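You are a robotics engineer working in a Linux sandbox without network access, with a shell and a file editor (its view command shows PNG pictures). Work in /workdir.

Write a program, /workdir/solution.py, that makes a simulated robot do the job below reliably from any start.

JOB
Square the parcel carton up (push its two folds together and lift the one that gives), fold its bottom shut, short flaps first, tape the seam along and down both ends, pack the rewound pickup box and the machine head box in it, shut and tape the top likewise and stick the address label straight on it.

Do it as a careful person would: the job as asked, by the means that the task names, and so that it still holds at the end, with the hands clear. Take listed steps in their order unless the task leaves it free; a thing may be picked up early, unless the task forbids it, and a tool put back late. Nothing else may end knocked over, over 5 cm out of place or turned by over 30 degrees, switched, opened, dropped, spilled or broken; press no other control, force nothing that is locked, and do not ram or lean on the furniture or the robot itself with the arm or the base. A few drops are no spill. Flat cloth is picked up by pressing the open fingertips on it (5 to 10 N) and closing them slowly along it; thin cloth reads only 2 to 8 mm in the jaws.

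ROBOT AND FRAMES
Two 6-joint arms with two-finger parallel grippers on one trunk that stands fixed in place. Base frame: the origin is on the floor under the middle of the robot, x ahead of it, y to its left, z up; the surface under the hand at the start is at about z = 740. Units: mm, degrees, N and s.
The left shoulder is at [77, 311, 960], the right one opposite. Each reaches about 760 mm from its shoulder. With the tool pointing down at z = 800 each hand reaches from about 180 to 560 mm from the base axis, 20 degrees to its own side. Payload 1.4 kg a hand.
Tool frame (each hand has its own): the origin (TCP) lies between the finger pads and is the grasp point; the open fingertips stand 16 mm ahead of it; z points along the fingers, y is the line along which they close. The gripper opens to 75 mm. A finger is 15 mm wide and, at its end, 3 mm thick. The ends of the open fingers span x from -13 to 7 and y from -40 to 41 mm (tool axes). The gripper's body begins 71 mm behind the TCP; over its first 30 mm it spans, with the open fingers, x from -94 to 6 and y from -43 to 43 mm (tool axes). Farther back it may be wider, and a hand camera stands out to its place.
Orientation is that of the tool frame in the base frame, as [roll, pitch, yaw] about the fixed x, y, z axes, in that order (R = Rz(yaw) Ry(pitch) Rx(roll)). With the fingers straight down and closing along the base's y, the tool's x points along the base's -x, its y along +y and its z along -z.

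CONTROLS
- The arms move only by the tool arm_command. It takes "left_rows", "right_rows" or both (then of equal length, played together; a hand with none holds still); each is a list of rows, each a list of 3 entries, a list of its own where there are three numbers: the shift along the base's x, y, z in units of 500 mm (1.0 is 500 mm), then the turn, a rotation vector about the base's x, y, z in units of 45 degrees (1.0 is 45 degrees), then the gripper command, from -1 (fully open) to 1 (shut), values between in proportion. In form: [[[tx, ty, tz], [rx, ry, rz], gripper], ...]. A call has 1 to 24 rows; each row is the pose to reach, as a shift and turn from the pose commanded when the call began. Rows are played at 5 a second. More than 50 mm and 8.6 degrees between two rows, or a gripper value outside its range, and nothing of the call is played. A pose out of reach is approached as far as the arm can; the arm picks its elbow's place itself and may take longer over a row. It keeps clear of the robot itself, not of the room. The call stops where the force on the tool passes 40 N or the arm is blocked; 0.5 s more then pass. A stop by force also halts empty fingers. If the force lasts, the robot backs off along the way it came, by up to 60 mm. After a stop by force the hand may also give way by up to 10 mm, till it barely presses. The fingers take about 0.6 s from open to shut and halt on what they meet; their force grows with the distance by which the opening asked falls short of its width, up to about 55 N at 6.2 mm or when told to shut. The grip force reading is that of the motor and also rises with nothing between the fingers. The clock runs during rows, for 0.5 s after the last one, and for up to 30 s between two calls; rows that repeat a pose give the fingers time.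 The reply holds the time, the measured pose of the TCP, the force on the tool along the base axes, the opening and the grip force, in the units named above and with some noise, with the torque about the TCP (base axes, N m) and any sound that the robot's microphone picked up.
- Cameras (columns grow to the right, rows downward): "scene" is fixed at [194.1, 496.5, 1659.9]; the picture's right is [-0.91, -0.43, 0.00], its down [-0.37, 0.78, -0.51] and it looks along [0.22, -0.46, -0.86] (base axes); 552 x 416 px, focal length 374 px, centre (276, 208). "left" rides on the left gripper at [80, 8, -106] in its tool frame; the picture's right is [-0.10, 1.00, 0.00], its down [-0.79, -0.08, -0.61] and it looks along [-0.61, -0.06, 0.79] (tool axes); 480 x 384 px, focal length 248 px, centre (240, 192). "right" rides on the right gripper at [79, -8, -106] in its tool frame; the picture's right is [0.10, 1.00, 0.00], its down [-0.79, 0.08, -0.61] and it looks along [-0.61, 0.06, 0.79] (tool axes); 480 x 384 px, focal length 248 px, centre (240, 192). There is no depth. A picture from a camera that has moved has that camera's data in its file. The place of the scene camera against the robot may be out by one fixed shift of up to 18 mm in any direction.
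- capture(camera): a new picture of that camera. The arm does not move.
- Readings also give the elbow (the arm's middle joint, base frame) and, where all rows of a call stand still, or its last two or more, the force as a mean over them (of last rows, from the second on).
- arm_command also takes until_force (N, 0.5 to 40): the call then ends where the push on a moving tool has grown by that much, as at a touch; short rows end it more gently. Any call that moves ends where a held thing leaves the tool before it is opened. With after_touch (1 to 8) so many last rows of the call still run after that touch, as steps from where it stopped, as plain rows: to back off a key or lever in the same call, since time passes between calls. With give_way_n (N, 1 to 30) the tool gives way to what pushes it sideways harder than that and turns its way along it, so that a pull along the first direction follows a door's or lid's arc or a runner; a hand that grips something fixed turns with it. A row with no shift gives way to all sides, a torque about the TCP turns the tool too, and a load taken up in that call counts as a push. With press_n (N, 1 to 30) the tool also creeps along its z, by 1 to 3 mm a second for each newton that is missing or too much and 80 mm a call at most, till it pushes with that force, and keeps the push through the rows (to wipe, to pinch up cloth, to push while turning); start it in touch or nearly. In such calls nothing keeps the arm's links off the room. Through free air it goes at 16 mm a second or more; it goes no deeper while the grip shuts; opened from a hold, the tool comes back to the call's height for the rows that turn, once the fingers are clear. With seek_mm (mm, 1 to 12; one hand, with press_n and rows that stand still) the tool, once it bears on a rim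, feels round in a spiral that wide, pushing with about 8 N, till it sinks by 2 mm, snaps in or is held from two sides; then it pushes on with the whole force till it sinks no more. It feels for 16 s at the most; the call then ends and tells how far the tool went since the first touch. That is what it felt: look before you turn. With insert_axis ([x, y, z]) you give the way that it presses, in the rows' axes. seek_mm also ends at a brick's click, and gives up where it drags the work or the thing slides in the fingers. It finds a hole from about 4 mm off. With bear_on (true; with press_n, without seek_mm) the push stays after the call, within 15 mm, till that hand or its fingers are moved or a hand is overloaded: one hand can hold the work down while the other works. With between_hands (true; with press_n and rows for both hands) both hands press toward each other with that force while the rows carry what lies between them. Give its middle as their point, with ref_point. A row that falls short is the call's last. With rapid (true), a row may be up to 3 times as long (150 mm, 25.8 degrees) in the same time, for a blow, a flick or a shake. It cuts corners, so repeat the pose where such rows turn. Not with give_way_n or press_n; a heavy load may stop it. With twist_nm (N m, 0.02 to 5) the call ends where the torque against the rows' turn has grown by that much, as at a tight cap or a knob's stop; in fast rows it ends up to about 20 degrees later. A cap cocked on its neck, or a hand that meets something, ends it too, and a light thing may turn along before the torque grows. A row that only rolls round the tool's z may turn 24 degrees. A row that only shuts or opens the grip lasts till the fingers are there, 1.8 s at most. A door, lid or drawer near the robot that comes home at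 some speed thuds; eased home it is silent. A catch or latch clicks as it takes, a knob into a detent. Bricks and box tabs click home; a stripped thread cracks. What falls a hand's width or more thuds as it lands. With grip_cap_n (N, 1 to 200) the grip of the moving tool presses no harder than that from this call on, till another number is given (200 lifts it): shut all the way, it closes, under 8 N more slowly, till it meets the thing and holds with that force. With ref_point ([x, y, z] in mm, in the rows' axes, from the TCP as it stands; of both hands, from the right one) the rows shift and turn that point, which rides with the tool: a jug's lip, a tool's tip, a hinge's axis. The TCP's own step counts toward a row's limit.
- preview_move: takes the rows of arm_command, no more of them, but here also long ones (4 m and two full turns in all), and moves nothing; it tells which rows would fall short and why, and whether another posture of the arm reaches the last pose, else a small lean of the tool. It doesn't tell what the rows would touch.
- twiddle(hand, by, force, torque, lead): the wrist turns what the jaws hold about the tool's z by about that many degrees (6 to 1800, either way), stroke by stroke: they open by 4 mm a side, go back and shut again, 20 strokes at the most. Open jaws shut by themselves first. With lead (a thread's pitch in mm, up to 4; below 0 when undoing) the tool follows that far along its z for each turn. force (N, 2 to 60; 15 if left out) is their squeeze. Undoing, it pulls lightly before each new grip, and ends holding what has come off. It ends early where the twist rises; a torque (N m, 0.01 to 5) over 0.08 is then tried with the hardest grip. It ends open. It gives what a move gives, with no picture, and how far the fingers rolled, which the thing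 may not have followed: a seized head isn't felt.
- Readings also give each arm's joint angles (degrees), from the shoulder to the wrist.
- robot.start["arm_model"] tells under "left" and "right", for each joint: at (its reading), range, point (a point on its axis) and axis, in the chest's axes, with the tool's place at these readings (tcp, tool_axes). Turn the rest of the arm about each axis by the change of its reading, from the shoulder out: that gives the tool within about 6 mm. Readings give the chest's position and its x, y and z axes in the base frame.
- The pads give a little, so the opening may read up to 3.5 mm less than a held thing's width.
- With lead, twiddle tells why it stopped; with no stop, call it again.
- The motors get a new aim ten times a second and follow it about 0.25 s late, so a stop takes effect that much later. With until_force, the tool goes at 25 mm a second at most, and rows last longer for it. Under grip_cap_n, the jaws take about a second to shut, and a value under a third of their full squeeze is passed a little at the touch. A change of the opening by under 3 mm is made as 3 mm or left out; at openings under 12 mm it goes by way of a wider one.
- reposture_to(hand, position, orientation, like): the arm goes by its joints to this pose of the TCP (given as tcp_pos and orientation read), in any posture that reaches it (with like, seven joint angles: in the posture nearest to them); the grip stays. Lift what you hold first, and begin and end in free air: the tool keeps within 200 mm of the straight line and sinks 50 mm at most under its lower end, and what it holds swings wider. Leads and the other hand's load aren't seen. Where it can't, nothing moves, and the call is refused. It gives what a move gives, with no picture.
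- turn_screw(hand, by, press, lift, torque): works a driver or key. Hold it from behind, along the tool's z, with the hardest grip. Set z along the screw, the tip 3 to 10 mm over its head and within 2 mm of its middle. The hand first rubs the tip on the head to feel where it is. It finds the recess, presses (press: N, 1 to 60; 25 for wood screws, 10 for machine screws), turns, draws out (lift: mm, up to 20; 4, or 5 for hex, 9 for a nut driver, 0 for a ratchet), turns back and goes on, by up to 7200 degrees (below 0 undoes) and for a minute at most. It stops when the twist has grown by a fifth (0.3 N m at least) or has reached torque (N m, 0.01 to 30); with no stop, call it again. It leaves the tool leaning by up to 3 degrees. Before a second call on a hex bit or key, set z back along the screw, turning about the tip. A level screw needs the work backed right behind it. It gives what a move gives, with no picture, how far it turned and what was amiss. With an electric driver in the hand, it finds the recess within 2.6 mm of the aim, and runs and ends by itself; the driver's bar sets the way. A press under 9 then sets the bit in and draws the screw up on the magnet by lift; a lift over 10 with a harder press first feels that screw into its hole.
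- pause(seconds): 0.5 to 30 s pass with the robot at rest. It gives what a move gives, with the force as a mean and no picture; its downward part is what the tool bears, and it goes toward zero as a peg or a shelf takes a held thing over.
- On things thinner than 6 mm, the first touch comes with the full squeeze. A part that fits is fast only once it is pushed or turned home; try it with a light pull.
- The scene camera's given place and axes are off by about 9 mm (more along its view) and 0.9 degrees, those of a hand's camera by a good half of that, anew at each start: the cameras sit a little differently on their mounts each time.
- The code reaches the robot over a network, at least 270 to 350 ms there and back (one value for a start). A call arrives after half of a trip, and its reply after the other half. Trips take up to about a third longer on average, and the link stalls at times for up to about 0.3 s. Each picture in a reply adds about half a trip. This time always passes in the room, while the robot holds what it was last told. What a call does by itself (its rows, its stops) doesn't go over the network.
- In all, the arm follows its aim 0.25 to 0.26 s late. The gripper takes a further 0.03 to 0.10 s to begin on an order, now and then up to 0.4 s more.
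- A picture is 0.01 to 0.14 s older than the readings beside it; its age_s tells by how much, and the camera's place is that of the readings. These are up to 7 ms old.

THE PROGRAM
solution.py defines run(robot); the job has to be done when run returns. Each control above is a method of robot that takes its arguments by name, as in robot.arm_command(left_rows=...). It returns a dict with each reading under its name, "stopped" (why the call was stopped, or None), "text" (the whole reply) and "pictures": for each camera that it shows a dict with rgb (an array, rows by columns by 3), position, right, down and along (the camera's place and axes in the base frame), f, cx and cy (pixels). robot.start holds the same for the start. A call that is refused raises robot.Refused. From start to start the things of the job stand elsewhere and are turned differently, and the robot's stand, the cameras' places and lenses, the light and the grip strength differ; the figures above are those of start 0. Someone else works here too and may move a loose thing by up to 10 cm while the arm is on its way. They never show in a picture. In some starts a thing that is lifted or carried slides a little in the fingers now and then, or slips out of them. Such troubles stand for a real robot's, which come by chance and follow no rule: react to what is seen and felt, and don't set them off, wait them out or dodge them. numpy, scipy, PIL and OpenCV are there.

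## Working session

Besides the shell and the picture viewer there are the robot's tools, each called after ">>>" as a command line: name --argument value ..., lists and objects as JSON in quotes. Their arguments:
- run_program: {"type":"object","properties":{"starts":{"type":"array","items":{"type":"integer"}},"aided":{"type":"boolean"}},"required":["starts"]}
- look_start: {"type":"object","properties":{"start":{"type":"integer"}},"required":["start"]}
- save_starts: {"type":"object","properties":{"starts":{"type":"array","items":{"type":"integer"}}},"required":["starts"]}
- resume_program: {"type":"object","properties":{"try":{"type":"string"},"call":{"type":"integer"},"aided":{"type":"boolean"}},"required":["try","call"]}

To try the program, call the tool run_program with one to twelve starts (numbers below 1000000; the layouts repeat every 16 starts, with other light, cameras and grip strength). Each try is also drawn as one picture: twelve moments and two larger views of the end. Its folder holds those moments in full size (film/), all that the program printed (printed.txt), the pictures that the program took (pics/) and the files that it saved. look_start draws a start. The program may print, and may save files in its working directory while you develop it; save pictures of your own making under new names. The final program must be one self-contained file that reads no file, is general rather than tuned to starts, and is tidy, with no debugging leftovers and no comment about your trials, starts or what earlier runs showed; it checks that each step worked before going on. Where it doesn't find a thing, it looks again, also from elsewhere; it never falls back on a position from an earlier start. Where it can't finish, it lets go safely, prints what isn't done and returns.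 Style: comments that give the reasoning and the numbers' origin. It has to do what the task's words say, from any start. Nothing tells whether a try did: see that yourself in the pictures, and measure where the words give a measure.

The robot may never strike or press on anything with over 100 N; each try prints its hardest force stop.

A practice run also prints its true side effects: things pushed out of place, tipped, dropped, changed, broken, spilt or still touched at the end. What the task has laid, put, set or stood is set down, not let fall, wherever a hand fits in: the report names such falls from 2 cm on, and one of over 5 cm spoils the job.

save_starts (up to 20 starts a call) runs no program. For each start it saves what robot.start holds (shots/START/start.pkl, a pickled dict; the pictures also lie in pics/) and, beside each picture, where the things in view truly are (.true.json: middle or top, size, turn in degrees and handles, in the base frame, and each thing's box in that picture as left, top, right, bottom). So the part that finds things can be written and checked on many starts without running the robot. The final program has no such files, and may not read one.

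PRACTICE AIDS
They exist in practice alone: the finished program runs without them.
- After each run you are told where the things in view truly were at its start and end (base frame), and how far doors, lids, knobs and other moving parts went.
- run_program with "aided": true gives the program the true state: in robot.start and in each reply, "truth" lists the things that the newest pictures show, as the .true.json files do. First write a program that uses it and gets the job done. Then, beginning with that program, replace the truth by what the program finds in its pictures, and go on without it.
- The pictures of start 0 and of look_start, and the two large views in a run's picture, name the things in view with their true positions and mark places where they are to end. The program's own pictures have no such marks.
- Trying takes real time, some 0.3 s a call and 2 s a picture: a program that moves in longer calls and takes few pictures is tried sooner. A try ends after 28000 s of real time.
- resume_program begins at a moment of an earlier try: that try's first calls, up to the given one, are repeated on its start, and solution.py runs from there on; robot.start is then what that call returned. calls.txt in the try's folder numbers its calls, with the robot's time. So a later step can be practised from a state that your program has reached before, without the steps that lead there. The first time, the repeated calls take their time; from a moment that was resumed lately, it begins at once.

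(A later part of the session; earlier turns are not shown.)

```bash
cd /workdir; sed -n 1,560p job.py
```

```text
from core import *


# ---------------------------------------------------------------- the things

# Carton: half the distances between the walls' middle planes, half the walls' height, a flap.
HALF = V(111.75, 76.75, 50.5)
FLAP, CARD = 76.0, 3.5
SIDES = {'left': X, 'right': -X, 'near': Y, 'far': -Y}
# From the walls' middle down to the table: on the open flaps, and on the shut bottom.
ON_FLAPS, ON_BOTTOM = HALF[2] + FLAP, HALF[2] + CARD


class Carton(namedtuple('Carton', 'c R foot skew')):
    """Middle of the walls and axes: x along the seam to the left, z out of the end being worked on.
    Skew is the sine of the angle by which the walls are out of square."""

    def at(self, x, y, z):
        return self.c + self.R @ V(x + y * self.skew, y, z)

    def top(self, x, y, z=0):
        return self.at(x, y, ON_BOTTOM - 1 + z)

    def flap(self, side, angle):
        """Middle of the hinge and axes: y out of the outer face, z up the flap. 90 degrees is shut."""
        n = SIDES[side]
        hinge = n * HALF + Z * (HALF[2] - 4 * abs(n[0]))  # the short flaps fold under the long ones
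        up, out = Z * cos(angle) - n * sin(angle), n * cos(angle) + Z * sin(angle)
        return self.at(*hinge), self.R @ np.array([cross(out, up), out, up]).T

    def flap_box(self, side, angle):
        hinge, F = self.flap(side, angle)
        return Box(hinge + F[:, 2] * FLAP / 2, F, (144 if SIDES[side][0] else 214, 12, FLAP))

    def walls(self):
        return [Box(self.at(*(n * (HALF + 4) + Z * (HALF[2] - self.foot) / 2)), self.R,
                    V(227, 157, HALF[2] + self.foot) * (1 - abs(n)) + 12 * abs(n)) for n in SIDES.values()]

    def block(self, flaps=FLAP):
        height = self.foot + HALF[2] + flaps
        return Box(self.at(0, 0, height / 2 - self.foot), self.R, (227 + 157 * abs(self.skew), 157, height))

    def pinch(self, side, angle, along, skew, sign, opening=0):
        """A grip on a long flap's faces, 20 mm from its edge."""
        hinge, F = self.flap(side, angle)
        z = self.R[:, 0] * sin(skew) - F[:, 2] * cos(skew)
        return Way(hinge + F[:, 2] * (FLAP - 20) + self.R[:, 0] * along, frame(z, sign * cross(F[:, 1], z)),
                   opening, FREE)


def tipped(edge, az, tilt, foot, skew):
    """The carton on its way from lying (0) to standing (90), about the edge that it rolls over."""
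    R = exp(heading(az) * (tilt - 90)) @ Rz(az)
    return Carton(edge - Carton(0, R, foot, skew).at(0, HALF[1] + CARD / 2, -foot), R, foot, skew)


# The gun's frame lies in its roller: x from the handle to the nose, y toward the roll, z along the axle.
GUN_PARTS = [((-107, 60, 0), (110, 110, 58)), ((-30, 12, 0), (84, 50, 58)), ((-231, 34.5, 0), (128, 22, 32))]
GUN_BALLS = np.array([(-285, 34.5, 0, 20), (-250, 34.5, 0, 20), (-107, 60, 0, 58), (-50, 15, 0, 32), (0, 0, 0, 28)])
GUN_WEIGHT, GUN_MIDDLE, ROLLER = 4.4, V(-115, 50, 0), 11.0
BOX_WEIGHT = 2.0
GOODS = {'rewound pickup box': V(110, 52, 40), 'machine head box': V(125, 50, 35)}
LABEL = V(114, 76, 0)

Pose = namedtuple('Pose', 'p R')


def within(frame_, inner):
    return Pose(frame_.p + frame_.R @ inner.p, frame_.R @ inner.R)


def inverse(pose):
    return Pose(-pose.p @ pose.R, pose.R.T)


def gun_boxes(gun):
    return [Box(gun.p + gun.R @ V(*c), gun.R, size) for c, size in GUN_PARTS]


def handle_grip(lean, along, turn):
    """The hand in the gun's frame, its jaws across the handle."""
    return Pose(V(along, 34.5, 0), exp(-Y * lean) @ DOWN @ Rz(turn))


CARRYING, TAPING = [handle_grip(lean, -212, 0) for lean in (10, 20, 30)], handle_grip(22, -195, 180)


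def box_grip(lean, roll, along, turn, aslant=0):
    """The hand in the frame of a box's top, its jaws across the box."""
    return Pose(heading(turn) * along - Z * 5, exp(X * aslant) @ tool(turn, lean, roll))


# Grips with which the hand, seen from above, is short enough for the carton.
PACKING_GRIPS = [(*grip, turn) for grip in [(16, 180, 0), (30, 0, 15), (38, 0, 22), (45, 0, 28)] for turn in (0, 180)]


def box_of(name, top):
    return Box(top.p - top.R[:, 2] * GOODS[name][2] / 2, top.R, GOODS[name])


def taping(carton, along, up, tilt):
    """The gun with its roller on the seam's line, its handle rising by tilt toward where it goes."""
    t = carton.R[:, 0]
    return Pose(carton.top(along, 0, up), frame(cross(Z, t), -t * cos(tilt) - Z * sin(tilt)))


def at_tip(point, R, force=0 * Z, opening=0, tip=TIP):
    """The way that brings this point of the tool to a place, where it exerts a force."""
    return Way(point - R @ tip, R, opening, wrench(force, R @ tip))


def backed(way, by, opening=None):
    """The same way, drawn back along the fingers."""
    return Way(way.p - way.R[:, 2] * by, way.R, way.opening if opening is None else opening, FREE)


def raised(way, by, opening=None):
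    return Way(way.p + Z * by, way.R, way.opening if opening is None else opening, FREE)


def grown(boxes, by):
    return [Box(b.c, b.R, np.add(b.size, 2 * by)) for b in boxes]


def grid(*axes):
    return list(itertools.product(*axes))


class Trouble(Exception):
    """A step didn't work."""


class Moved(Trouble):
    """A thing isn't where it was."""


class Job(Arms):
    def __init__(self, robot):
        super().__init__(robot)
        self.things = {}  # name: the boxes that it takes up
        self.carries = {h: None for h in HANDS}  # balls round what a hand holds, in its axes
        self.goods = {}
        self.eye = np.array(robot.start['pictures']['scene']['position']) if 'scene' in robot.start['pictures'] else None

    # ------------------------------------------------------------ planning

    def room(self, *skip):
        return BODY + [box for name, boxes in self.things.items() if name not in skip for box in boxes]

    def arm(self, hand, *ways):
        """The arm at these ways, or where it is; the robot's own guard wants 40 mm between the hands."""
        return [box for way in ways or [self.want[hand]] for box in grown(arm_boxes(hand, *way[:3]), 12)]

    def rate(self, hand, paths, boxes, touched=(), held=None):
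        """The least of joint margin and clearance along each path. Only the fingertips may come
        near the touched boxes, which are given for all ways of a path at once or for each one."""
        p, R = (np.array([[way[i] for way in path] for path in paths]) for i in (0, 1))
        score = 1.5 * ik(hand, p, R)[1].min(1)
        able = score > 0
        for k, way in enumerate(paths[0]):
            P, radii, _ = arm_balls(hand, p[able, k], R[able, k], way.opening)
            palm = np.r_[hand_points(hand, 0)[0][:, 2] < -30, [True] * 6]
            near = touched[k] if touched and isinstance(touched[0], list) else touched
            gap = np.minimum(clearance(P, radii, boxes, -1e3), clearance(P[:, palm], radii[palm], near) + 4)
            if held is not None:
                load = p[able, k, None] + held[0] @ np.swapaxes(R[able, k], 1, 2)
                gap = np.minimum(gap, clearance(load, held[1], boxes, -1e3))
            score[able] = np.minimum(score[able], gap)
        return score

    def plan(self, hand, path, options, boxes, touched=(), cost=None, held=None, then=()):
        """The option whose path has the most room; beyond 22 mm (15 degrees) only its cost counts."""
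        score = self.rate(hand, [path(*option) for option in options], boxes, touched, held)
        merit = (np.minimum(score, 22) + .02 * np.minimum(score, 50) + 3 * np.minimum(score - 4, 0)
                 - [cost(*option) if cost else 0 for option in options])
        ranked = np.argsort(-merit)[:8]
        best = next((i for i in ranked if self.reaches(hand, path(*options[i]), then)), ranked[0])
        self.planned(hand, path, options[best], score[best])
        return options[best]

    def planned(self, hand, path, option, score):
        if score < -6:
            raise Trouble(f'the {hand} hand finds no room for {path.__name__}')

    def go(self, hand, way, *skip):
        """Through free air, round everything that is known."""
        way = fill(self.want[hand], way)
        for _ in range(3):
            last = self.want[hand]
            ends = [ik(hand, w.p, w.R)[0] for w in (last, way)]
            route = find_route(hand, *ends, max(last.opening, way.opening),
                               self.room(*skip) + self.arm(OTHER[hand]), self.carries[hand])
            if route is None:
                break
            route = np.vstack([route[1:-1:2], route[-1:]])
            if not self.play({hand: [Way(p, R, way.opening, FREE) for p, R in zip(*fk(hand, route))]}):
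                return
        raise Trouble(f'the {hand} hand finds no free way')

    def play(self, paths, **options):
        stopped = super().play(paths, **options)
        if stopped and stopped != 'out of reach':
            raise Trouble(stopped)
        return stopped

    def against(self, hand, ways, step=8):
        """Plays ways while the other hand, which holds the carton, takes up their level force."""
        rows, hold = self.line(hand, ways, step, 5), self.want[OTHER[hand]]
        holds = [hold._replace(push=hold.push + wrench(-w.push[:3] * V(1, 1, 0), (w.p - hold.p) * V(1, 1, 0)))
                 for w in rows]
        self.play({hand: rows, OTHER[hand]: holds})
        self.want[OTHER[hand]] = hold

    def park(self, hand, *points, ways=()):
        """Takes a hand out of the scene camera's sight of these points, and off these ways of the other one."""
        side, now = 1 if hand == 'left' else -1, ik(hand, *self.want[hand][:2])[0]
        rays = np.array([unit(point - self.eye) for point in points])

        def parking(az, out, up, tilt):
            return [Way(BASE[hand] + heading(side * az) * out + Z * up, tool(side * az, tilt), 75)]

        def cost(*option):
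            way = parking(*option)[0]
            P, radii, _ = arm_balls(hand, way.p, way.R, 75)
            gap = np.linalg.norm(np.cross(P[:, None] - self.eye, rays), axis=-1).min(1) - radii
            return np.maximum(40 - gap, 0).sum() / 10 + np.abs(ik(hand, way.p, way.R)[0] - now).max() / 15

        options = [(az, *rest) for az in range(-10, 81, 10) for rest in [(215, 10, 0), (260, 50, 10)]]
        boxes = self.room() + grown(self.arm(OTHER[hand], *ways), 25)
        self.go(hand, parking(*self.plan(hand, parking, options, boxes, cost=cost))[0])

    def show_fingers(self, hand, point):
        """Holds the shut fingertips at a point, their flat side toward the scene camera."""
        ray = unit(point - self.eye)

        def showing(az, tilt, roll):
            return [at_tip(point, tool(az, tilt, roll))]

        options = [o for o in grid(range(-180, 180, 15), (40, 52, 64, 76), range(-135, 136, 15))
                   if abs(tool(*o)[:, 1] @ ray) > .8]
        option = self.plan(hand, showing, options, self.room() + self.arm(OTHER[hand]),
                           cost=lambda *o: o[1] / 12 + 60 * (1 - abs(tool(*o)[:, 1] @ ray)))
        self.go(hand, showing(*option)[0])

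    # ------------------------------------------------------------ squaring up

    def fold_way(self, hand, option, fold, angle, newtons=0, down=0, gap=0):
        """A fingertip at a fold of the lying carton, once the walls stand at this angle. Up to 90 degrees
        the hands share the way. The left one is shut; the right one has the fold between its fingers."""
        (tilt, skew, roll, _), right = option, self.flat.R[:, 0]
        inward, shared = right * (1 if hand == 'left' else -1), 70 * (1 - cos(min(angle, 90)))
        if hand == 'left':
            tilt, opening = tilt + (42 - tilt) * np.clip((angle - 30) / 60, 0, 1), 0
        else:
            fold = fold + (right * (cos(angle) - 1) + Z * (sin(angle) - sin(2) * (angle > 2))) * 150
            opening = np.interp(angle, (30, 70), (18, 32))
        R = tool(azimuth(inward), tilt, roll) @ exp(Y * skew)
        return at_tip(fold + right * shared - inward * gap, R, inward * newtons - Z * down, opening,
                      V(0, -opening / 2 * np.sign(R[2, 1]), 16))

    def fold_push(self, hand, nearer=0):
        """How a fingertip may push a fold of the flat carton: the path, its options and their cost."""
        right, ahead, _ = self.flat.R.T

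        def pushing(*option):
            fold = self.flat.p + right * (-113 if hand == 'left' else 263) + ahead * (option[3] - nearer) + Z * 3
            return [self.fold_way(hand, option, fold, angle, gap=gap) for angle, gap in
                    [(0, 28), (45, 0), (90, 0), (135, 0)]]

        def cost(tilt, skew, roll, off):
            return abs(tilt - (24 if hand == 'left' else 32)) / 2 + abs(skew) / 1.5 + abs(off) / 15

        return pushing, grid(range(8, 41, 4), range(-18, 19, 6), (90, -90), (-30, -15, 0, 15)), cost

    def draw_near(self):
        """Pulls the flat carton toward the robot by its far edge, if its folds are hard to get at."""
        right, ahead, _ = self.flat.R.T

        def ease(nearer):
            merits = []
            for hand in HANDS:
                path, options, cost = self.fold_push(hand, nearer)
                score = self.rate(hand, [path(*o) for o in options], self.room('carton', 'board'), self.things['board'])
                merits.append((np.minimum(score, 18) - [cost(*o) / 2 for o in options]).max())
            return min(merits) - nearer / 30 - 3 * (nearer > 0)

        limit = self.flat.p[0] - max(self.edge + 80, 390)
        nearer = max([0, *range(40, int(limit), 25)], key=ease)
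        if not nearer:
            return False

        def pulling(tilt, roll):
            edge = self.flat.p + right * 75 + ahead * ON_FLAPS
            return [at_tip(edge + ahead * out + Z * up, tool(azimuth(ahead), tilt, roll), -Z * newtons, 75)
                    for out, up, newtons in [(30, 40, 0), (30, 4, 0), (28, 0, 2), (12 - nearer, 0, 1),
                                             (30 - nearer, 40, 0)]]

        ways = pulling(*self.plan('right', pulling, grid(range(0, 41, 8), (0, 180)), self.room('carton'),
                                  cost=lambda tilt, roll: tilt / 8))
        self.go('right', ways[0])
        self.move('right', *ways, step=12)
        self.flat = Pose(self.flat.p - ahead * nearer, self.flat.R)
        return True

    def square_up(self):
        """Pushes the folds together and lifts the right one, which gives."""
        right, ahead, _ = self.flat.R.T
        inward, option, fold = {'left': right, 'right': -right}, {}, {}
        for hand in HANDS:
            pushing, options, cost = self.fold_push(hand)
            option[hand] = self.plan(hand, pushing, options, self.room('carton', 'board'), self.things['board'], cost)
            way = pushing(*option[hand])[0]
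            fold[hand] = way.p - self.fold_way(hand, option[hand], 0 * Z, 0).p + inward[hand] * 16 * (hand == 'left')
            self.go(hand, raised(way, 45))
        self.confirm('carton')

        def both(*stages, step=8):
            """Stages: the walls' angle, the push, and how hard the right hand bears down."""
            self.move_both(*[[self.fold_way(h, option[h], fold[h], angle, newtons, down if h == 'right' else 4)
                              for angle, newtons, down in stages] for h in HANDS], step=step)

        def tips():
            return {h: self.pose(h)[0] + self.pose(h)[1] @ V(0, -self.want[h].opening / 2 * np.sign(self.want[h].R[2, 1]), 16)
                    for h in HANDS}

        def width():
            return np.linalg.norm(tips()['right'] - tips()['left'])

        def level():
            fold['right'][2] += .7 * (height - tips()['right'][2])

        # The left fingertip stands on the table, against the lower layer. The right one has to meet the
        # upper layer, 9 to 12 mm up: only so has the push a lever, of 5 mm, on the creases.
        both((0, 0, 0))
        for h in HANDS:
            fold[h][2] = TABLE - 2
        both((0, 0, 4))
        self.note(f'closing {tips()["left"][2]:.0f} {tips()["right"][2]:.0f}')
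        fold = tips()
        height = fold['right'][2] = fold['right'][2] + self.above - 3 * sin(option['right'][0])
        both((0, 0, 0), (0, 0, 0))
        # A push made before both tips touch would swing the right one up over the card.
        for step in 12, 12, 10, 8, 8, 8, 8, 8, 8:
            before = width()
            level()
            fold['right'] += inward['right'] * step
            both((0, 0, 0), step=4)
            self.note(f'closing {width():.0f} {tips()["right"][2] - height:.1f}')
            if before - width() < step / 2 and width() < 390:
                break
        self.stretch = .11
        for newtons in self.ramp:
            if newtons < 10:
                level()
            for h, tip in tips().items():
                fold[h] += inward[h] * ((tip - fold[h]) @ inward[h] + 2)
            both((0, newtons, 0), (0, newtons, 0))
            self.note(f'closing {newtons} {width():.0f} {tips()["right"][2] - height:.1f}')
        before = width()
        for angles in (3, 6, 10), (14, 18), (22, 26):
            both(*[(angle, newtons, -1) for angle in angles])
            self.note(f'closing lift {before - width():.0f}')
            if before - width() > 7:
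                break
        else:
            raise Trouble('the carton has not opened')
        both(*[(angle, newtons, 0) for angle, newtons in [(34, 9), (44, 5), (58, 4), (72, 3)]])
        self.stretch = .06
        self.note('opened')

        # The creases spring back by 47 degrees, so the walls are bent on to their stop at 135. The left hand
        # has to make way for that; the right one bears down, so that the table holds the carton.
        both((84, 3, 2), (92, 3, 8))
        self.note('upright')
        self.move('left', Way(push=FREE))
        self.move('left', backed(self.want['left'], 25), Way(self.want['left'].p - right * 70 + Z * 150), step=25)
        self.note('left away')
        for stages in [(100, 3, 8), (110, 2, 8)], [(120, 1.5, 8), (128, 1, 8)], [(137, 1, 10)]:
            self.move('right', *[self.fold_way('right', option['right'], fold['right'], *stage) for stage in stages], step=8)
            self.note('overbent')
        last = [self.fold_way('right', option['right'], fold['right'], angle) for angle in (125, 105, 85)]
        self.move('right', *[raised(way, up) for way, up in zip(last, (5, 12, 25))], raised(last[-1], 60), step=12)
        self.carton = tipped(V(*(fold['left'] + right * 183 + ahead * (ON_FLAPS - option['left'][3]))[:2], TABLE),
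                             azimuth(-right), 0, ON_FLAPS, -.15)
        self.things['carton'] = grown([self.carton.block()], 15)

    above, ramp = 10.3, (4, 8, 13, 17, 21)

    # ------------------------------------------------------------ turning the carton

    def stand_up(self):
        """Lifts the lying carton by its upper flap and stands it on the work spot, that flap's end up."""
        shape, forward = self.carton[2:], heading(self.seam - 90)
        # With its flaps open below, it hangs less steeply than it is held, and lands beyond the aim.
        goal = self.spot - forward * (HALF[1] + CARD / 2 + self.carton.foot - ON_BOTTOM)

        def standing_up(along, skew, sign, raised_by, bent, tilts=(0, 25, 50, 70, 90)):
            edge, az = self.carton.at(0, HALF[1] + CARD / 2, -self.carton.foot), azimuth(self.carton.R[:, 0])
            ways = []
            for tilt in tilts:
                k = np.clip((tilt - 8) / 56, 0, 1)
                lift = np.interp(tilt, (0, 20, 64, 74), (0, 15, 15, 0))
                carton = tipped(edge + (goal - edge) * k + Z * lift, az + (self.seam - az) * k, tilt, *shape)
                ways.append(carton.pinch('far', np.interp(tilt, (0, 70), (-raised_by, bent)), along, skew, sign))
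            return ways

        def stand(*option):
            ways = standing_up(*option)
            level = Way(self.carton.pinch('far', -5, *option[:3]).p, ways[0].R, 75, FREE)
            return [backed(level, 55), level, *ways, ways[-1]._replace(p=ways[-1].p + forward * 15 + Z * 25)]

        def cost(along, skew, sign, raised_by, bent):
            return abs(along) / 8 + abs(skew) / 15 + raised_by / 5 + bent / 3

        options = grid((-25, 0, 25), range(-45, 46, 15), (1, -1), (20, 32, 44), (0, 8, 16))
        option = self.plan('right', stand, options, self.room('carton'), cost=cost)
        self.go('right', stand(*option)[0])
        self.confirm('carton')
        before, level, first = stand(*option)[:3]
        self.move('right', before, level, first._replace(opening=75), step=12)
        self.grip('right', 0)
        self.note('pinched')
        self.load['right'] = 2.0, V(0, 0, 0)
        self.move('right', *standing_up(*option, tilts=range(5, 71, 5)), step=15)
        self.note('hanging')
        self.load['right'] = 0.0, V(0, 0, 0)
        self.move('right', *standing_up(*option, tilts=(74, 78, 82)), step=8)
        # Where the hanging edge has landed isn't known: go on forward and down till the hand sinks no more.
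        lowest = standing_up(*option)[-1].p[2]
        for _ in range(14):
            height, way = self.pose('right')[0][2], self.want['right']
            p = way.p + forward * 13
            p[2] = max(p[2] - 12, height - 15)
            self.move('right', Way(p), step=6)
            self.note('landing')
            if height - self.pose('right')[0][2] < 3 and height < lowest + 28:
                break
        self.move('right', Way(self.pose('right')[0] - forward * 10))
        self.drag(self.on_spot().pinch('far', option[4], *option[:3]))

    def on_spot(self):
        return self.carton._replace(c=self.spot + Z * self.carton.foot, R=Rz(self.seam))

    def drag(self, goal):
        """Slides the carton by the pinched flap, lifted a little so that it can't tip, and lets go."""
        here = self.want['right']
        goal = Way(V(*goal.p[:2], here.p[2]), goal.R, 0, FREE)
        lift = wrench(Z * 1.5 + unit(goal.p - here.p) * .7)
        self.move('right', *[raised(way, 6)._replace(push=lift) for way in (here, goal)], goal, goal, step=10, turn=3)
        self.note('dragged')
        self.grip('right', 50)
        self.move('right', raised(self.want['right'], 25), backed(raised(self.want['right'], 25), 25), step=20)
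        self.carton = self.on_spot()
        self.things['carton'] = [self.carton.block()]

    def bring_to_spot(self):
        """Puts the open carton right if it stands too far off for the arms."""
        def dragging(side, skew, sign):
            ways = [carton.pinch(side, 0, 0, skew, sign) for carton in (self.carton, self.on_spot())]
            return [raised(ways[0], 45, 60), *ways, raised(ways[1], 45, 60)]

        for _ in range(2):
            off = self.carton.c - self.on_spot().c
            if np.linalg.norm(off) < 28 and abs(azimuth(self.carton.R[:, 0]) - self.seam - 1) < 6:
                return
            option = self.plan('right', dragging, grid(('near', 'far'), range(-45, 46, 15), (1, -1)), self.room('carton'),
                               cost=lambda side, skew, sign: abs(skew) / 15)
            self.go('right', dragging(*option)[0])
            self.confirm('carton')
            self.move('right', dragging(*option)[1]._replace(opening=60), step=15)
            self.grip('right', 0)
            self.drag(dragging(*option)[2])
            self.find_carton()

    def swing(self, az):
        """Turns the carton to the right on the table: pushed at its left end, it pivots on the right one."""
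        carton = self.carton
        turn, pivot = az - azimuth(carton.R[:, 0]), carton.top(-105, 0)
        contact = carton.top(92, HALF[1] + CARD / 2 + 3, -22) - pivot

        def swinging(skew, tilt, roll):
            return [at_tip(pivot + Rz(angle) @ contact, tool(az - 80 + skew, tilt, roll))
                    for angle in np.linspace(7, turn, 5)]

        option = self.plan('right', swinging, grid((-30, 0, 30), (20, 30, 40), (-90, 0, 90)), self.room('carton'),
                           [[carton.block(CARD)]] + [[]] * 4, lambda skew, tilt, roll: abs(skew) / 10 + abs(tilt - 30) / 5)
        ways = swinging(*option)
        self.go('right', raised(ways[0], 40))
        self.move('right', *ways, step=9)
        self.move('right', backed(ways[-2], 10), raised(ways[-2], 50), step=20)
        self.carton = carton._replace(c=pivot + Rz(turn) @ (carton.c - pivot), R=Rz(az))
        self.things['carton'] = grown([self.carton.block(CARD)], 10)

    def roll_over(self):
        """Lays the carton on its far wall. It hangs from two pads on its end walls, near the upper
        near edge, and turns between them by its own weight. Only the pads grip on card, not the
        fingers' backs, so each hand is open and bears with the inner edge of its lower fingertip."""
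        carton = self.carton
        az, pivot = azimuth(carton.R[:, 0]), V(0, HALF[1] + CARD / 2 - 22, ON_BOTTOM - 1 - 36)
        last_az, start = 102, carton.at(*pivot)
        edge = self.spot - heading(last_az - 90) * 70
        arm = carton.R.T @ (start - carton.at(0, -HALF[1] - CARD / 2, -ON_FLAPS))

        def landing(angle):
            return edge + Rz(last_az) @ exp(X * angle) @ arm

        high = TABLE + np.linalg.norm(arm) + 18
        stations = [(start, az), (start + Z * 25, az), (V(*start[:2], high) + heading(az - 90) * 30, az),
                    (V(*landing(52)[:2], high), last_az), *[(landing(a), last_az) for a in (62, 72, 81, 90)]]

        def pad(hand, option, station, gap=0, newtons=0, lift=0):
            (swing, roll), (p, az) = option, station
            out = heading(az) * (1 if hand == 'left' else -1)
            R = exp(heading(az) * swing) @ tool(azimuth(-out), 48, roll)
            return at_tip(p + out * (HALF[0] + CARD / 2 + gap), R, Z * lift - out * newtons, 75,
                          V(0, 37.5 * np.sign(R[:, 1] @ out), 16))

        grips = {}
        for hand in HANDS:
            def rolling(*option):
                return [pad(hand, option, stations[0], 25), *[pad(hand, option, s) for s in stations[::2]],
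                        pad(hand, option, stations[-1], 25)]

            grips[hand] = self.plan(hand, rolling, grid(range(-50, 21, 10), (90, -90)), self.room('carton'),
                                    cost=lambda swing, roll: abs(swing + 15) / 10)
            self.go(hand, pad(hand, grips[hand], stations[0], 25))
        self.confirm('carton')

        def both(*stages, step=10):
            self.move_both(*[[pad(h, grips[h], *stage) for stage in stages] for h in HANDS], step=step, turn=3)

        both((stations[0], 0, 0), (stations[0], 0, 7), step=7)
        self.note('squeezed')
        both(*[(s, 0, 7, 1.3) for s in stations[1:3]], step=7)
        self.note('lifted')
        both((stations[3], 0, 7, 1.3))
        self.note('carried')
        both(*[(s, 0, 7, .5) for s in stations[4:]], ((stations[-1][0] - Z * 5, last_az), 0, 7), step=8)
        self.note('laid')
        both((stations[-1], 0, 0), (stations[-1], 25, 0), ((stations[-1][0] + Z * 40, last_az), 35, 0), step=15)
        self.carton = tipped(edge + heading(last_az - 90) * (ON_FLAPS + ON_BOTTOM), last_az, 0, ON_BOTTOM,
                             -carton.skew)
        self.things['carton'] = [self.carton.block()]

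    # ------------------------------------------------------------ folding shut

    def card(self, *skip):
        """The standing carton's walls and flaps."""
        return self.carton.walls() + [self.carton.flap_box(side, angle)
                                      for side, angle in self.flaps.items() if side not in skip]

    def fold_long(self, hand, side, along):
        """Pushes a long flap shut with the fingertip while the other hand holds the carton. The tip
        slides on card, so it pushes along the flap's normal, with the 5 N that the crease takes."""
        carton, first = self.carton, self.flaps[side]
        inward = azimuth(-carton.R @ SIDES[side])

        def way(option, angle):
            az, tilt, roll, rise = option
            hinge, F = carton.flap(side, angle)
```

```bash
cd /workdir; sed -n 560,1057p job.py
```

```text
            hinge, F = carton.flap(side, angle)
            R = tool(inward + az, tilt * (1 - rise * np.clip(angle / 90, 0, 1)), roll)
            force = -F[:, 1] * 5 * np.clip((angle - first) / 12, 0, 1)
            return at_tip(hinge + F @ V(0, 3, 62) + carton.R[:, 0] * along, R, force)

        angles = np.linspace(first - 24, 90, 5)

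        def folding(*option):
            return [way(option, angle) for angle in angles]

        options = grid(range(-90, 91, 15), (30, 40, 50, 60), range(-150, 181, 30), (0, .3, .6))
        touched = [self.card(side) + [carton.flap_box(side, max(angle, first))] for angle in angles]
        option = self.plan(hand, folding, options, self.room('carton') + self.arm(OTHER[hand]), touched,
                           lambda az, tilt, roll, rise: abs(az) / 30 + abs(tilt - 45) / 20)
        self.things['carton'] = self.card()
        self.go(hand, way(option, first - 24))
        self.against(hand, [way(option, angle) for angle in np.r_[first - 12:90:6, 90]])
        self.flaps[side] = 90
        self.note('folded ' + side)

    def fold_short(self, side):
        """A level push on a short flap slides or shears the open carton. So the sloping back of the
        right hand's fingers bears down on the flap's edge, which also holds the carton to the table.
        Then the upright tip bends the flap on to 120 degrees, from where it springs back to about 65."""
        def way(option, angle, by_tip):
            tilt, yaw, lean, off = option
            axes = self.carton.R
            inward = -axes @ SIDES[side]
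            R = exp(-axes[:, 0] * lean) @ tool(azimuth(inward) + yaw, tilt + 12 * by_tip)
            hinge, F = self.carton.flap(side, angle)
            if by_tip:
                point, place = V(5, 0, 16), hinge + F @ V(0, 2, 62)
                knots, level, down = (28, 36, 60, 90, 120), (0, .5, .5, 0, -.6), (0, 3, 3.5, 3.5, 4.5)
            else:
                point, place = V(-26, 0, -11), hinge + F @ V(0, 2, FLAP)
                knots, level, down = (0, 6, 25, 60), (0, 2, .8, .5), (0, 5.5, 5, 4)
            force = inward * np.interp(angle, knots, level) - Z * np.interp(angle, knots, down)
            return at_tip(place + axes[:, 1] * off, R, force, tip=point)

        def camming(*option):
            return [raised(way(option, 0, False), 25), *[way(option, angle, False) for angle in (0, 30, 55)],
                    *[way(option, angle, True) for angle in (28, 90, 120)]]

        def cost(tilt, yaw, lean, off):
            return abs(tilt + 14) / 3 + abs(yaw) / 8 + abs(lean) / 10 + abs(off) / 15

        options = grid((-22, -14, -6), (-15, 0, 15), range(-30, 31, 6), range(-40, 41, 10))
        option = self.plan('right', camming, options, self.room('carton'),
                           [self.carton.flap_box(side, self.flaps[side]) for side in ('near', 'far')], cost)
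        self.things['carton'] = self.card()
        self.go('right', camming(*option)[0])
        self.confirm('carton')
        self.move('right', camming(*option)[0], *[way(option, angle, False) for angle in np.r_[0:31:5, 38, 46, 55]], step=8)
        self.note('folding 55')
        self.move('right', way(option, 30, False)._replace(push=FREE), raised(way(option, 28, True), 25), step=15)
        self.note('folding up')
        self.move('right', *[way(option, angle, True) for angle in np.r_[28:91:8, 90]], step=8)
        self.note('folding 90')
        self.move('right', *[way(option, angle, True) for angle in (100, 110, 122)], step=8)
        self.note('folded ' + side)
        back = [way(option, angle, True)._replace(push=FREE) for angle in (105, 90, 70)]
        self.move('right', *back, raised(back[-1], 35), step=15)
        self.flaps[side] = 65
        self.things['carton'] = self.card()

    def let_go(self, hand):
        self.move(hand, Way(push=FREE))
        self.grip(hand, 45)
        self.move(hand, backed(self.want[hand], 60), step=15)

    def shut(self):
        """Folds the long flaps over the short ones; ends with the left hand across the seam."""
        carton, t = self.carton, self.carton.R[:, 0]

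        # The carton slides at 1 N, so the left hand holds it by the far flap's corner.
        def corner(skew, sign, angles=(0, 45)):
            ways = [carton.pinch('far', angle, 88, skew, sign) for angle in angles]
            return [backed(ways[0], 55, 50), *ways]

        option = self.plan('left', corner, grid((-55, -65, -75), (1, -1)), self.room('carton'), [carton.flap_box('near', 0)],
                           lambda skew, sign: abs(skew + 65) / 5)
        before, hold, _ = corner(*option)
        self.go('left', before)
        self.confirm('carton')
        self.move('left', hold._replace(opening=50), step=15)
        self.grip('left', 0)
        self.move('left', Way(push=wrench(-Z * 3)))
        self.note('corner')

        # A long flap jams on short ones that stand up. The finger's fin is long enough to hold
        # both down, till the far flap has come over them.
        def fin(yaw, lean, off, up, newtons=0):
            along = Rz(yaw) @ t
            R = exp(-along * lean) @ tool(azimuth(along), 42, 180)
            p = carton.at(0, off, HALF[2] - 2 + up) + along * 57 - R @ V(-7, 0, 16)
            return Way(p, R, 0, wrench(-Z * newtons, R @ V(-50, 0, -22)))

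        def flattening(*option):
            return [fin(*option, up) for up in (75, 40, -4)]

        touched = [carton.flap_box('near', 0), carton.flap_box('far', 40)]
        fins = self.plan('right', flattening, grid(range(-24, 13, 6), range(0, 31, 5), range(-8, 25, 4)),
                         self.room('carton') + self.arm('left'), touched, lambda yaw, lean, off: abs(yaw) / 8 + lean / 8)
        self.go('right', fin(*fins, 75))
        self.move('right', fin(*fins, 40), fin(*fins, -4, 4), step=10)
        self.note('flattened')

        def turned(angle, moment):
            way = corner(*option, [angle])[1]
            push = wrench(-Z * 3, carton.flap('far', 0)[0] + t * 70 - way.p)
            return way._replace(push=push - np.r_[0, 0, 0, t * moment])

        self.move('left', *[turned(angle, .22) for angle in (10, 20, 32, 42)], step=8, turn=4)
        self.move('right', fin(*fins[:2], fins[2] + 5, 20), fin(*fins[:2], fins[2] + 10, 75), step=15)
        self.move('left', turned(45, .25), turn=4)
        self.flaps.update(left=86, right=86, far=45)
        self.note('latched')

        self.fold_long('right', 'near', -30)
        press = self.want['right']
        self.move_both([turned(45, 0)._replace(push=FREE), turned(25, 0)._replace(push=FREE)],
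                       [press._replace(push=wrench(-Z * 11, press.R @ TIP))], turn=5)
        self.flaps['far'] = 25
        self.let_go('left')
        self.fold_long('left', 'far', 60)

        R = tool(azimuth(-t), 48)
        self.move_both([at_tip(carton.top(58, -12), R, -Z * 7), at_tip(carton.top(58, 0), R, -Z * 8, 60),
                        at_tip(carton.top(58, 0), R, -Z * 13, 60)], [self.want['right']], step=4, turn=5)
        self.move('right', Way(push=FREE))
        self.move('right', backed(raised(self.want['right'], 30), 40), step=20)
        self.things['carton'] = [carton.block(CARD)]
        self.note('shut')

    # ------------------------------------------------------------ the tape gun

    def gun_way(self, gun, force=0 * Z):
        hand = within(gun, self.hold)
        return Way(*hand, 0, wrench(force, gun.p - hand.p))

    def held_gun(self):
        return within(Pose(*self.pose('right')), inverse(self.hold))

    def take_gun(self, grip):
        self.go('right', backed(Way(*within(self.gun, grip), 60), 60))
        self.confirm('gun')
        self.move('right', backed(Way(*within(self.gun, grip), 60), -3), step=15)
        self.grip('right', 0)
        hold = within(inverse(self.gun), Pose(*self.pose('right')))
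        self.hold = Pose(V(hold.p[0], grip.p[1], hold.p[2]), grip.R)
        self.load['right'] = GUN_WEIGHT, (GUN_MIDDLE - self.hold.p) @ self.hold.R
        self.carries['right'] = (GUN_BALLS[:, :3] - self.hold.p) @ self.hold.R, GUN_BALLS[:, 3]
        del self.things['gun']
        self.shift('right', Z * 35, step=10)
        self.note('gun taken')

    def put_gun(self, gun):
        way = self.gun_way(gun)
        self.go('right', raised(way, 35))
        self.move('right', raised(way, 8), raised(way, -2), step=7)
        self.load['right'], self.carries['right'] = (0.0, 0 * Z), None
        self.move('right', way, way)
        self.grip('right', 60)
        self.move('right', backed(way, 65, 60), step=20)
        self.gun = gun
        self.things['gun'] = gun_boxes(gun)
        self.note('gun put')

    def turn_gun(self):
        """The wrist can hold the gun to the seam only with the camera toward its nose, and can't
        take it like that as it lies. So the gun is first turned to lie across the arm."""
        home = self.gun_home = self.gun
        self.carrying = next((grip for grip in CARRYING if ik('right', *within(home, grip))[1] > 16), CARRYING[-1])
        handle = within(home, self.carrying).p
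        spare = [Box(self.spot, Rz(self.seam), (227, 157, 400)),
                 Box(self.flat.p + self.flat.R[:, 0] * 263, self.flat.R, (40, 60, 400))]

        def laid(dx, dy, yaw):
            return Pose(handle + V(dx, dy, 0) - Rz(yaw) @ self.carrying.p, Rz(yaw))

        def turning(*option):
            return [Way(*within(laid(*option), grip), 60) for grip in (self.carrying, TAPING)]

        def cost(dx, dy, yaw):
            gun = laid(dx, dy, yaw)
            balls = gun.p + GUN_BALLS[:, :3] @ gun.R.T
            return (np.hypot(dx, dy) / 40 + max(35 - clearance(balls, GUN_BALLS[:, 3], self.room('gun'), 0), 0)
                    + max(90 - clearance(balls, GUN_BALLS[:, 3], spare, 0), 0) / 3
                    + max(self.edge + 15 - balls[0, 0], 0))

        options = grid(range(-80, 61, 20), range(-140, 61, 20), range(0, 91, 10))
        self.gun_rest = laid(*self.plan('right', turning, options, self.room('gun'), cost=cost))
        self.take_gun(self.carrying)
        self.put_gun(self.gun_rest)

    def tape(self):
        """Up the right end, along the seam and down the left end, while the left hand holds the carton."""
        self.take_gun(TAPING)
        self.roller_offset()
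        carton, t = self.carton, self.carton.R[:, 0]
        side, end = cross(Z, t), HALF[0] + CARD / 2 + ROLLER
        aim = V(0, 0, 0)

        def at(along, up, tilt, force=0 * Z):
            gun = taping(carton, along, up, tilt)
            return self.gun_way(Pose(gun.p + aim, gun.R), force)

        def place():
            return (self.held_gun().p - aim - carton.top(0, 0)) @ carton.R

        def roll(*ways, step=8):
            self.against('right', ways, step)
            self.note('roll', place(), self.roller_offset(), self.exerted('right', -self.hold.p @ self.hold.R) @ carton.R)

        self.go('right', at(-end - 30, -55, 80))
        aim -= side * self.roller_offset()[1]
        roll(at(-end - 15, -55, 80))
        roll(at(-end, -55, 80), at(-end, -55, 80, t * 5))
        wall = t * (place()[0] + end)
        aim += wall
        roll(at(-end, -35, 80, t * 5 + Z), at(-end, -14, 80, t * 5 + Z))
        roll(at(-end, -6, 79, t * 4 + Z), at(-end, 4, 78, t * 2.5 + Z))
        roll(at(-end + 5, ROLLER + 2, 76, t * 1.5), at(-end + 14, ROLLER, 74, t - Z * 2))
        roll(at(-end + 14, ROLLER, 74, -Z * 5))
        aim += Z * (place()[2] - ROLLER) - wall * .7
        roll(at(-75, ROLLER, 72, t - Z * 5), at(-40, ROLLER, 70, t - Z * 5))

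        # The tape now holds the flaps, and the left hand makes way: it holds the carton down beside the seam.
        ahead = [at(along, up, tilt, force) for along, up, tilt, force in
                 [(-40, ROLLER, 70, -Z * 5), (20, ROLLER, 60, -Z * 5), (70, ROLLER, 52, -Z * 5),
                  (end + 6, ROLLER, 42, t - Z * 2), (end, -55, 37, -t * 5), (end + 30, -58, 70, 0 * Z)]]
        guns = [box for way in ahead for box in gun_boxes(within(Pose(*way[:2]), inverse(self.hold)))]

        def pressing(along, off, az, tilt, roll):
            return [at_tip(carton.top(along, -off, up), tool(az, tilt, roll), -Z * 18 * (not up)) for up in (30, 0)]

        options = grid((-10, 20, 50, 80), (55, 62), range(-150, -29, 15), (30, 40, 50, 60), range(-120, 121, 30))
        option = self.plan('left', pressing, options, self.room('carton') + guns + self.arm('right', *ahead),
                           [carton.block(CARD)], lambda along, off, az, tilt, roll: abs(along - 50) / 15, then=ahead)
        above, press = pressing(*option)
        self.move('left', Way(push=FREE))
        self.move('left', raised(self.want['left'], 30), step=15)
        self.go('left', above)
        self.move('left', press._replace(push=FREE), press, step=10)
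        self.note('held down')

        for along, tilt in (0, 64), (40, 57), (75, 50), (100, 44):
            roll(at(along, ROLLER, tilt, t - Z * 5))
        roll(at(end - 12, ROLLER, 42, t - Z * 3), at(end + 4, ROLLER - 2, 40, t - Z), at(end + 6, -6, 38))
        roll(at(end, -6, 37, -t * 2), at(end, -6, 37, -t * 5))
        aim += t * (place()[0] - end)
        roll(at(end, -30, 37, -t * 5 - Z), at(end, -50, 37, -t * 5 - Z))
        self.heard('snap')
        for tilt in 46, 53, 60, 68:
            roll(at(end, -50, tilt, -t * 5))
            if self.heard('snap'):
                break
        roll(at(end, -50, tilt), at(end + 40, -50, tilt))
        self.move('left', Way(push=FREE))
        self.move('left', above, step=15)
        self.park('left', carton.c)
        self.move('right', at(end + 40, 60, tilt), at(0, 80, 75), step=25)
        self.note('taped')

    # ------------------------------------------------------------ packing

    def take_box(self, hand, name, grip):
        self.go(hand, self.taking(hand, self.goods[name], grip)[0])
        self.confirm(name)
        self.move(hand, *self.taking(hand, self.goods[name], grip)[:2], step=12)
        self.grip(hand, GOODS[name][1] - 8)
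        self.hold = hold = box_grip(*grip[:4])  # a box that is taken aslant comes straight in the jaws
        corners = np.array(grid((-.5, .5), (-.5, .5), (-1, 0))) * GOODS[name]
        self.carries[hand] = (corners - hold.p) @ hold.R, np.zeros(8)
        self.load[hand] = BOX_WEIGHT, (corners.mean(0) - hold.p) @ hold.R
        del self.things[name]
        self.move(hand, Way(self.taking(hand, self.goods[name], grip)[2].p), step=15)
        self.note('box taken')

    def put_box(self, hand, name, course, opening):
        ways = [Way(*within(box, self.hold), self.want[hand].opening, FREE) for box in course]
        way, box = ways[-1], course[-1]
        self.go(hand, ways[0])
        self.move(hand, *ways[:-1], raised(way, 20), step=18)
        self.move(hand, raised(way, -4), step=6)
        self.load[hand], self.carries[hand] = (0.0, 0 * Z), None
        self.move(hand, raised(way, -4), raised(way, -4))
        self.note('box down')
        self.grip(hand, opening)
        self.move(hand, raised(way, 30, opening), step=10)
        self.move(hand, *[w._replace(opening=opening) for w in ways[-2::-1]], step=20)
        self.goods[name] = box
        self.things[name] = [box_of(name, box)]
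        self.note('box put')

    def taking(self, hand, box, grip):
        """Over the box, at it, and lifted. Upward the reach gets shorter, so the hand draws in a little."""
        way = Way(*within(box, box_grip(*grip)), 75)
        inward = unit((BASE[hand] - way.p) * V(1, 1, 0))
        return [backed(way, 36), way, way._replace(p=way.p + Z * 28 + inward * 4)]

    def rate_taking(self, name, hand, grip, places=None):
        paths = [self.taking(hand, box, grip) for box in places or [self.goods[name]]]
        return np.minimum(self.rate(hand, paths, self.room(name, 'board'), self.things['board']), 20)

    def pack(self, name, off):
        """The two boxes go in side by side. The hand, 194 mm long with its camera, must keep between
        the short flaps; it may lean toward the middle, off the long wall."""
        carton, size = self.carton, GOODS[name]
        self.things['carton'] = self.card()
        boxes, turns = self.room('carton', *GOODS), grid((0, 180), range(-20, 9, 4))

        def course(lean, roll, along, turn, end, tip):
            grip = box_grip(lean, roll, along, turn)
            P, radii = hand_points('right', 60)
            x = (grip.p + P @ grip.R.T)[:, 0]
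            middle = (max(size[0] / 2, (x + radii).max()) + min(-size[0] / 2, (x - radii).min())) / 2
            return [Pose(carton.at(-middle * cos(end), off * k, size[2] + CARD + 5 - HALF[2] + up),
                         carton.R @ exp(X * tip * k) @ Rz(end))
                    for up, k in [(184, .3), (125, .45), (62, 1), (0, 1)]]

        def packing(*option):
            return [Way(*within(box, box_grip(*option[:4])), 60) for box in course(*option)]

        def ease(hand, grip):
            return max((self.rate_taking(name, hand, (*grip, aslant))[0] - abs(aslant) / 3, aslant)
                       for aslant in (0, -10, 10))

        room = {(hand, grip): self.rate(hand, [packing(*grip, *turn) for turn in turns], boxes, self.card()).max()
                for hand, grip in grid(HANDS, PACKING_GRIPS)}
        packers = [packer for packer in room if room[packer] > min(max(room.values()), 6) - 3]
        if max(ease(*packer)[0] for packer in packers) < 9:
            self.bring_near(name, packers)
        hand, grip = max(packers, key=lambda packer: min(ease(*packer)[0], 15) + room[packer] - packer[1][0] / 10)
        option = self.plan(hand, packing, [(*grip, *turn) for turn in turns], boxes, self.card())
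        score, aslant = ease(hand, grip)
        self.planned(hand, ease, (aslant,), score)
        self.park(OTHER[hand], carton.c, self.goods[name].p,
                  ways=packing(*option)[:1] + self.taking(hand, self.goods[name], grip))
        self.take_box(hand, name, (*grip, aslant))
        self.put_box(hand, name, course(*option), size[1] + 10)

    def bring_near(self, name, packers):
        """Sets a box down, on the table or the board, where one of these hands and grips can take it."""
        size, board = GOODS[name], self.things['board'][0]
        places = np.random.default_rng(0).uniform((self.edge + 25, -220, 0), (680, 400, 360), (5000, 3))
        axes = Rotation.from_euler('z', places[:, 2:], degrees=True).as_matrix()

        def corners(scale):
            outline = np.array(grid((-.5, 0, .5), (-.5, .5), (0,))) * size * (*scale, 0)
            return (places * V(1, 1, 0) + Z * (TABLE + 6))[:, None] + outline @ np.swapaxes(axes, 1, 2)

        on_board = box_distance(corners((.6, .9)), board).max(1) < 0
        outside = corners((1.15, 1.8)) + Z * 14 * on_board[:, None, None]
        free = (clearance(outside, 0, self.room(name), 0) > 5) & (corners((.6, 1))[..., 0].min(1) > self.edge)
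        places = [Pose(V(x, y, TABLE + size[2] + board.size[2] * up), R)
                  for (x, y, _), R, up in zip(places[free], axes[free], on_board[free])]
        then = np.max([self.rate_taking(name, *packer, places) for packer in packers], 0)
        good = np.flatnonzero(then > then.max() - 8)
        places, then = [places[i] for i in good], then[good]

        def first(hand, grip):
            lean, _, along, _, aslant = grip
            return self.rate_taking(name, hand, grip)[0], abs(lean) / 12 + abs(along) / 10 + abs(aslant) / 3

        def best_place(hand, grip):
            score, cost = first(hand, grip)
            there = np.minimum(then, self.rate_taking(name, hand, grip[:4], places))
            merit = (min(score, there.max()) + there - cost
                     - [np.linalg.norm(box.p - self.goods[name].p) / 150 for box in places])
            return merit.max(), min(score, there[merit.argmax()]), merit.argmax(), hand, grip

        options = grid(HANDS, grid((-15, 0, 15, 28, 40, 50), (0,), (0, -25), (0, 180), (0, -12, 12)))
        options.sort(key=lambda option: -np.subtract(*first(*option)))
        _, score, place, hand, grip = max(best_place(*option) for option in options[:8])
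        place = places[place]
        self.planned(hand, best_place, (*place.p, azimuth(place.R[:, 0]), *grip), score)
        self.park(OTHER[hand], self.goods[name].p, place.p, ways=self.taking(hand, place, grip))
        self.take_box(hand, name, grip)
        self.put_box(hand, name, [Pose(place.p + Z * 28, place.R), place], 75)

    # ------------------------------------------------------------ the label

    def stick_label(self):
        """Peels the label off by the end that overhangs the feeder's lip, and lays it on a long flap."""
        def grip(skew, tilt, roll, back=0):
            """In the label's frame, x toward the feeder. The lip lies 20 mm from the free end."""
            tip = V(-43 - 6.5 * abs(sin(skew)), -np.clip(skew / 60, -1, 1) * 20, 0) - heading(skew) * back
            return Pose(*at_tip(tip, tool(skew, tilt, roll))[:2])

        def target(along, flap, turn):
            return Pose(self.carton.top(along, flap * 28), self.carton.R @ Rz(turn))

        def labelling(*option):
            take = Way(*within(self.label, grip(*option[:3])), 30)
            lay = Way(*within(target(*option[3:]), grip(*option[:3])), 30)
            return [Way(*within(self.label, grip(*option[:3], 45)), 30), take, raised(take, 70),
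                    raised(lay, 70), raised(lay, 18)]

        def best_hand():
            scores = {hand: self.rate(hand, [labelling(*o) for o in options], self.room('carton'),
                                      self.things['carton']).max() for hand in HANDS}
            return max((min(scores[hand], 10), hand == 'left', hand) for hand in HANDS)

        # Coming from the side, the finger's straight edge has to face the feeder.
        options = [o for o in grid(range(-105, 106, 15), (45, 58, 70), (90, -90), (-40, 0, 40), (1, -1), (0, 180))
                   if o[0] * o[2] <= 0]
        for _ in range(3):
            if best_hand()[0] > 6:
                break
            self.swing(azimuth(self.carton.R[:, 0]) - 25)
            self.find_carton()
        carton, hand = self.carton, best_hand()[2]
        boxes, near = self.room('carton'), self.things['carton']
        option = self.plan(hand, labelling, options, boxes, near,
                           lambda skew, tilt, roll, along, *_: abs(skew) / 30 + (70 - tilt) / 6 + abs(along) / 15)
        self.park(OTHER[hand], carton.c, self.label.p, ways=labelling(*option)[2:4])
        self.go(hand, labelling(*option)[0])
        self.confirm('label')
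        self.move(hand, *labelling(*option)[:2], step=10)
        self.note('at label')
        self.grip(hand, 0)
        away = -self.label.R[:, 0]
        self.shift(hand, away * 30 + Z * 45, step=6)
        self.shift(hand, away * 30 + Z * 50, step=15)
        self.note('peeled')
        hold = grip(*option[:3])
        corners = np.array(grid((-57, 57), (-38, 38), (0,))) - np.outer([0, 0, 1, 1], Z * 65)
        self.carries[hand] = (corners - hold.p) @ hold.R, np.zeros(4)
        goal = target(*option[3:])
        lay, back = Way(*within(goal, hold), 0, FREE), -goal.R[:, 0]
        self.go(hand, raised(lay, 85)._replace(p=lay.p + Z * 85 - back * 15))
        self.note('over')
        self.move(hand, Way(lay.p + Z * 55 - back * 15), Way(lay.p + Z * 25 - back * 4), Way(lay.p + Z * 8), step=6)
        self.note('laid')
        self.carries[hand] = None
        self.grip(hand, 14)
        self.shift(hand, -lay.R[:, 2] * V(1, 1, 0) * 30, step=6)
        self.shift(hand, Z * 60, step=20)
        self.note('released')

        def dabbing(az, tilt, roll):
            return [at_tip(goal.p + goal.R @ V(x, y, up), tool(az, tilt, roll), -Z * 6 * (not up))
                    for x, y in [(40, 0), (0, 0), (-42, 0), (-42, 24), (-42, -24)] for up in (12, 0, 12)]

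        option = self.plan(hand, dabbing, grid(range(-180, 180, 30), (15, 30, 45), (-90, 0, 90)),
                           boxes + self.arm(OTHER[hand]), near,
                           lambda az, tilt, roll: tilt / 10)
        self.go(hand, raised(dabbing(*option)[0], 20))
        self.move(hand, *dabbing(*option), step=12)
        self.shift(hand, Z * 50)
        self.note('labelled')

    # ------------------------------------------------------------ the whole job

    def choose_spot(self):
        """Both arms work best on a carton near the robot, its seam about toward the left shoulder.
        It must stand on the table, clear of the board, with room for the gun at its left end."""
        def seam(x, y):
            return azimuth(BASE['left'] - V(x, y, 0)) - 4

        def cost(x, y):
            outline = V(x, y, TABLE + 10) + np.array(grid((-114, 0, 114), (-79, 0, 79), (0,))) @ Rz(seam(x, y)).T
            nose = V(x, y, TABLE + 40) + heading(seam(x, y)) * 150
            tight = (max(32 - clearance(outline, 0, self.things['board'], 0), 0)
                     + max(55 - clearance(np.vstack([nose, outline]), 0, self.things['feeder'], 0), 0))
            return np.hypot(x - 157, y) + 10 * tight

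        x, y = min(grid(max(self.edge + 92, 360) + V(0, 15, 30), range(-300, -119, 10)), key=lambda o: cost(*o))
        self.spot, self.seam = V(x, y, TABLE), seam(x, y)

    def steps(self):
        def return_gun():
            self.take_gun(self.carrying)
            self.put_gun(self.gun_home)

        def put_gun():
            self.put_gun(self.gun_rest)

        def open_top():
            self.flaps = dict.fromkeys(SIDES, 0)

        def short(n):
            return [(f'open{n}', open_top), (f'left{n}', lambda: self.fold_short('left')), (f'findl{n}', self.find_carton),
                    (f'right{n}', lambda: self.fold_short('right')), (f'findr{n}', self.find_carton),
                    (f'placer{n}', self.bring_to_spot)]

        pickup, heads = GOODS
        return [('survey', self.survey), ('spot', self.choose_spot), ('turn gun', self.turn_gun),
                ('near', lambda: self.draw_near() and self.find_flat()), ('square', self.square_up),
                ('find1', self.find_carton), ('stand1', self.stand_up),
                ('find2', self.find_carton), ('place1', self.bring_to_spot), *short(1), ('shut1', self.shut), ('tape1', self.tape), ('gun1', put_gun),
                ('find3', self.find_carton), ('swing', lambda: self.swing(98)), ('find3b', self.find_carton),
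                ('roll', self.roll_over), ('find4', self.find_carton),
                ('stand2', self.stand_up), ('find5', self.find_carton), ('place2', self.bring_to_spot), ('open', open_top),
                ('pack1', lambda: self.pack(heads, -30)), ('pack2', lambda: self.pack(pickup, 23)),
                ('find6', self.find_carton), *short(2), ('shut2', self.shut), ('tape2', self.tape), ('gun2', put_gun),
                ('gun3', return_gun), ('find7', self.find_carton), ('label', self.stick_label)]
```

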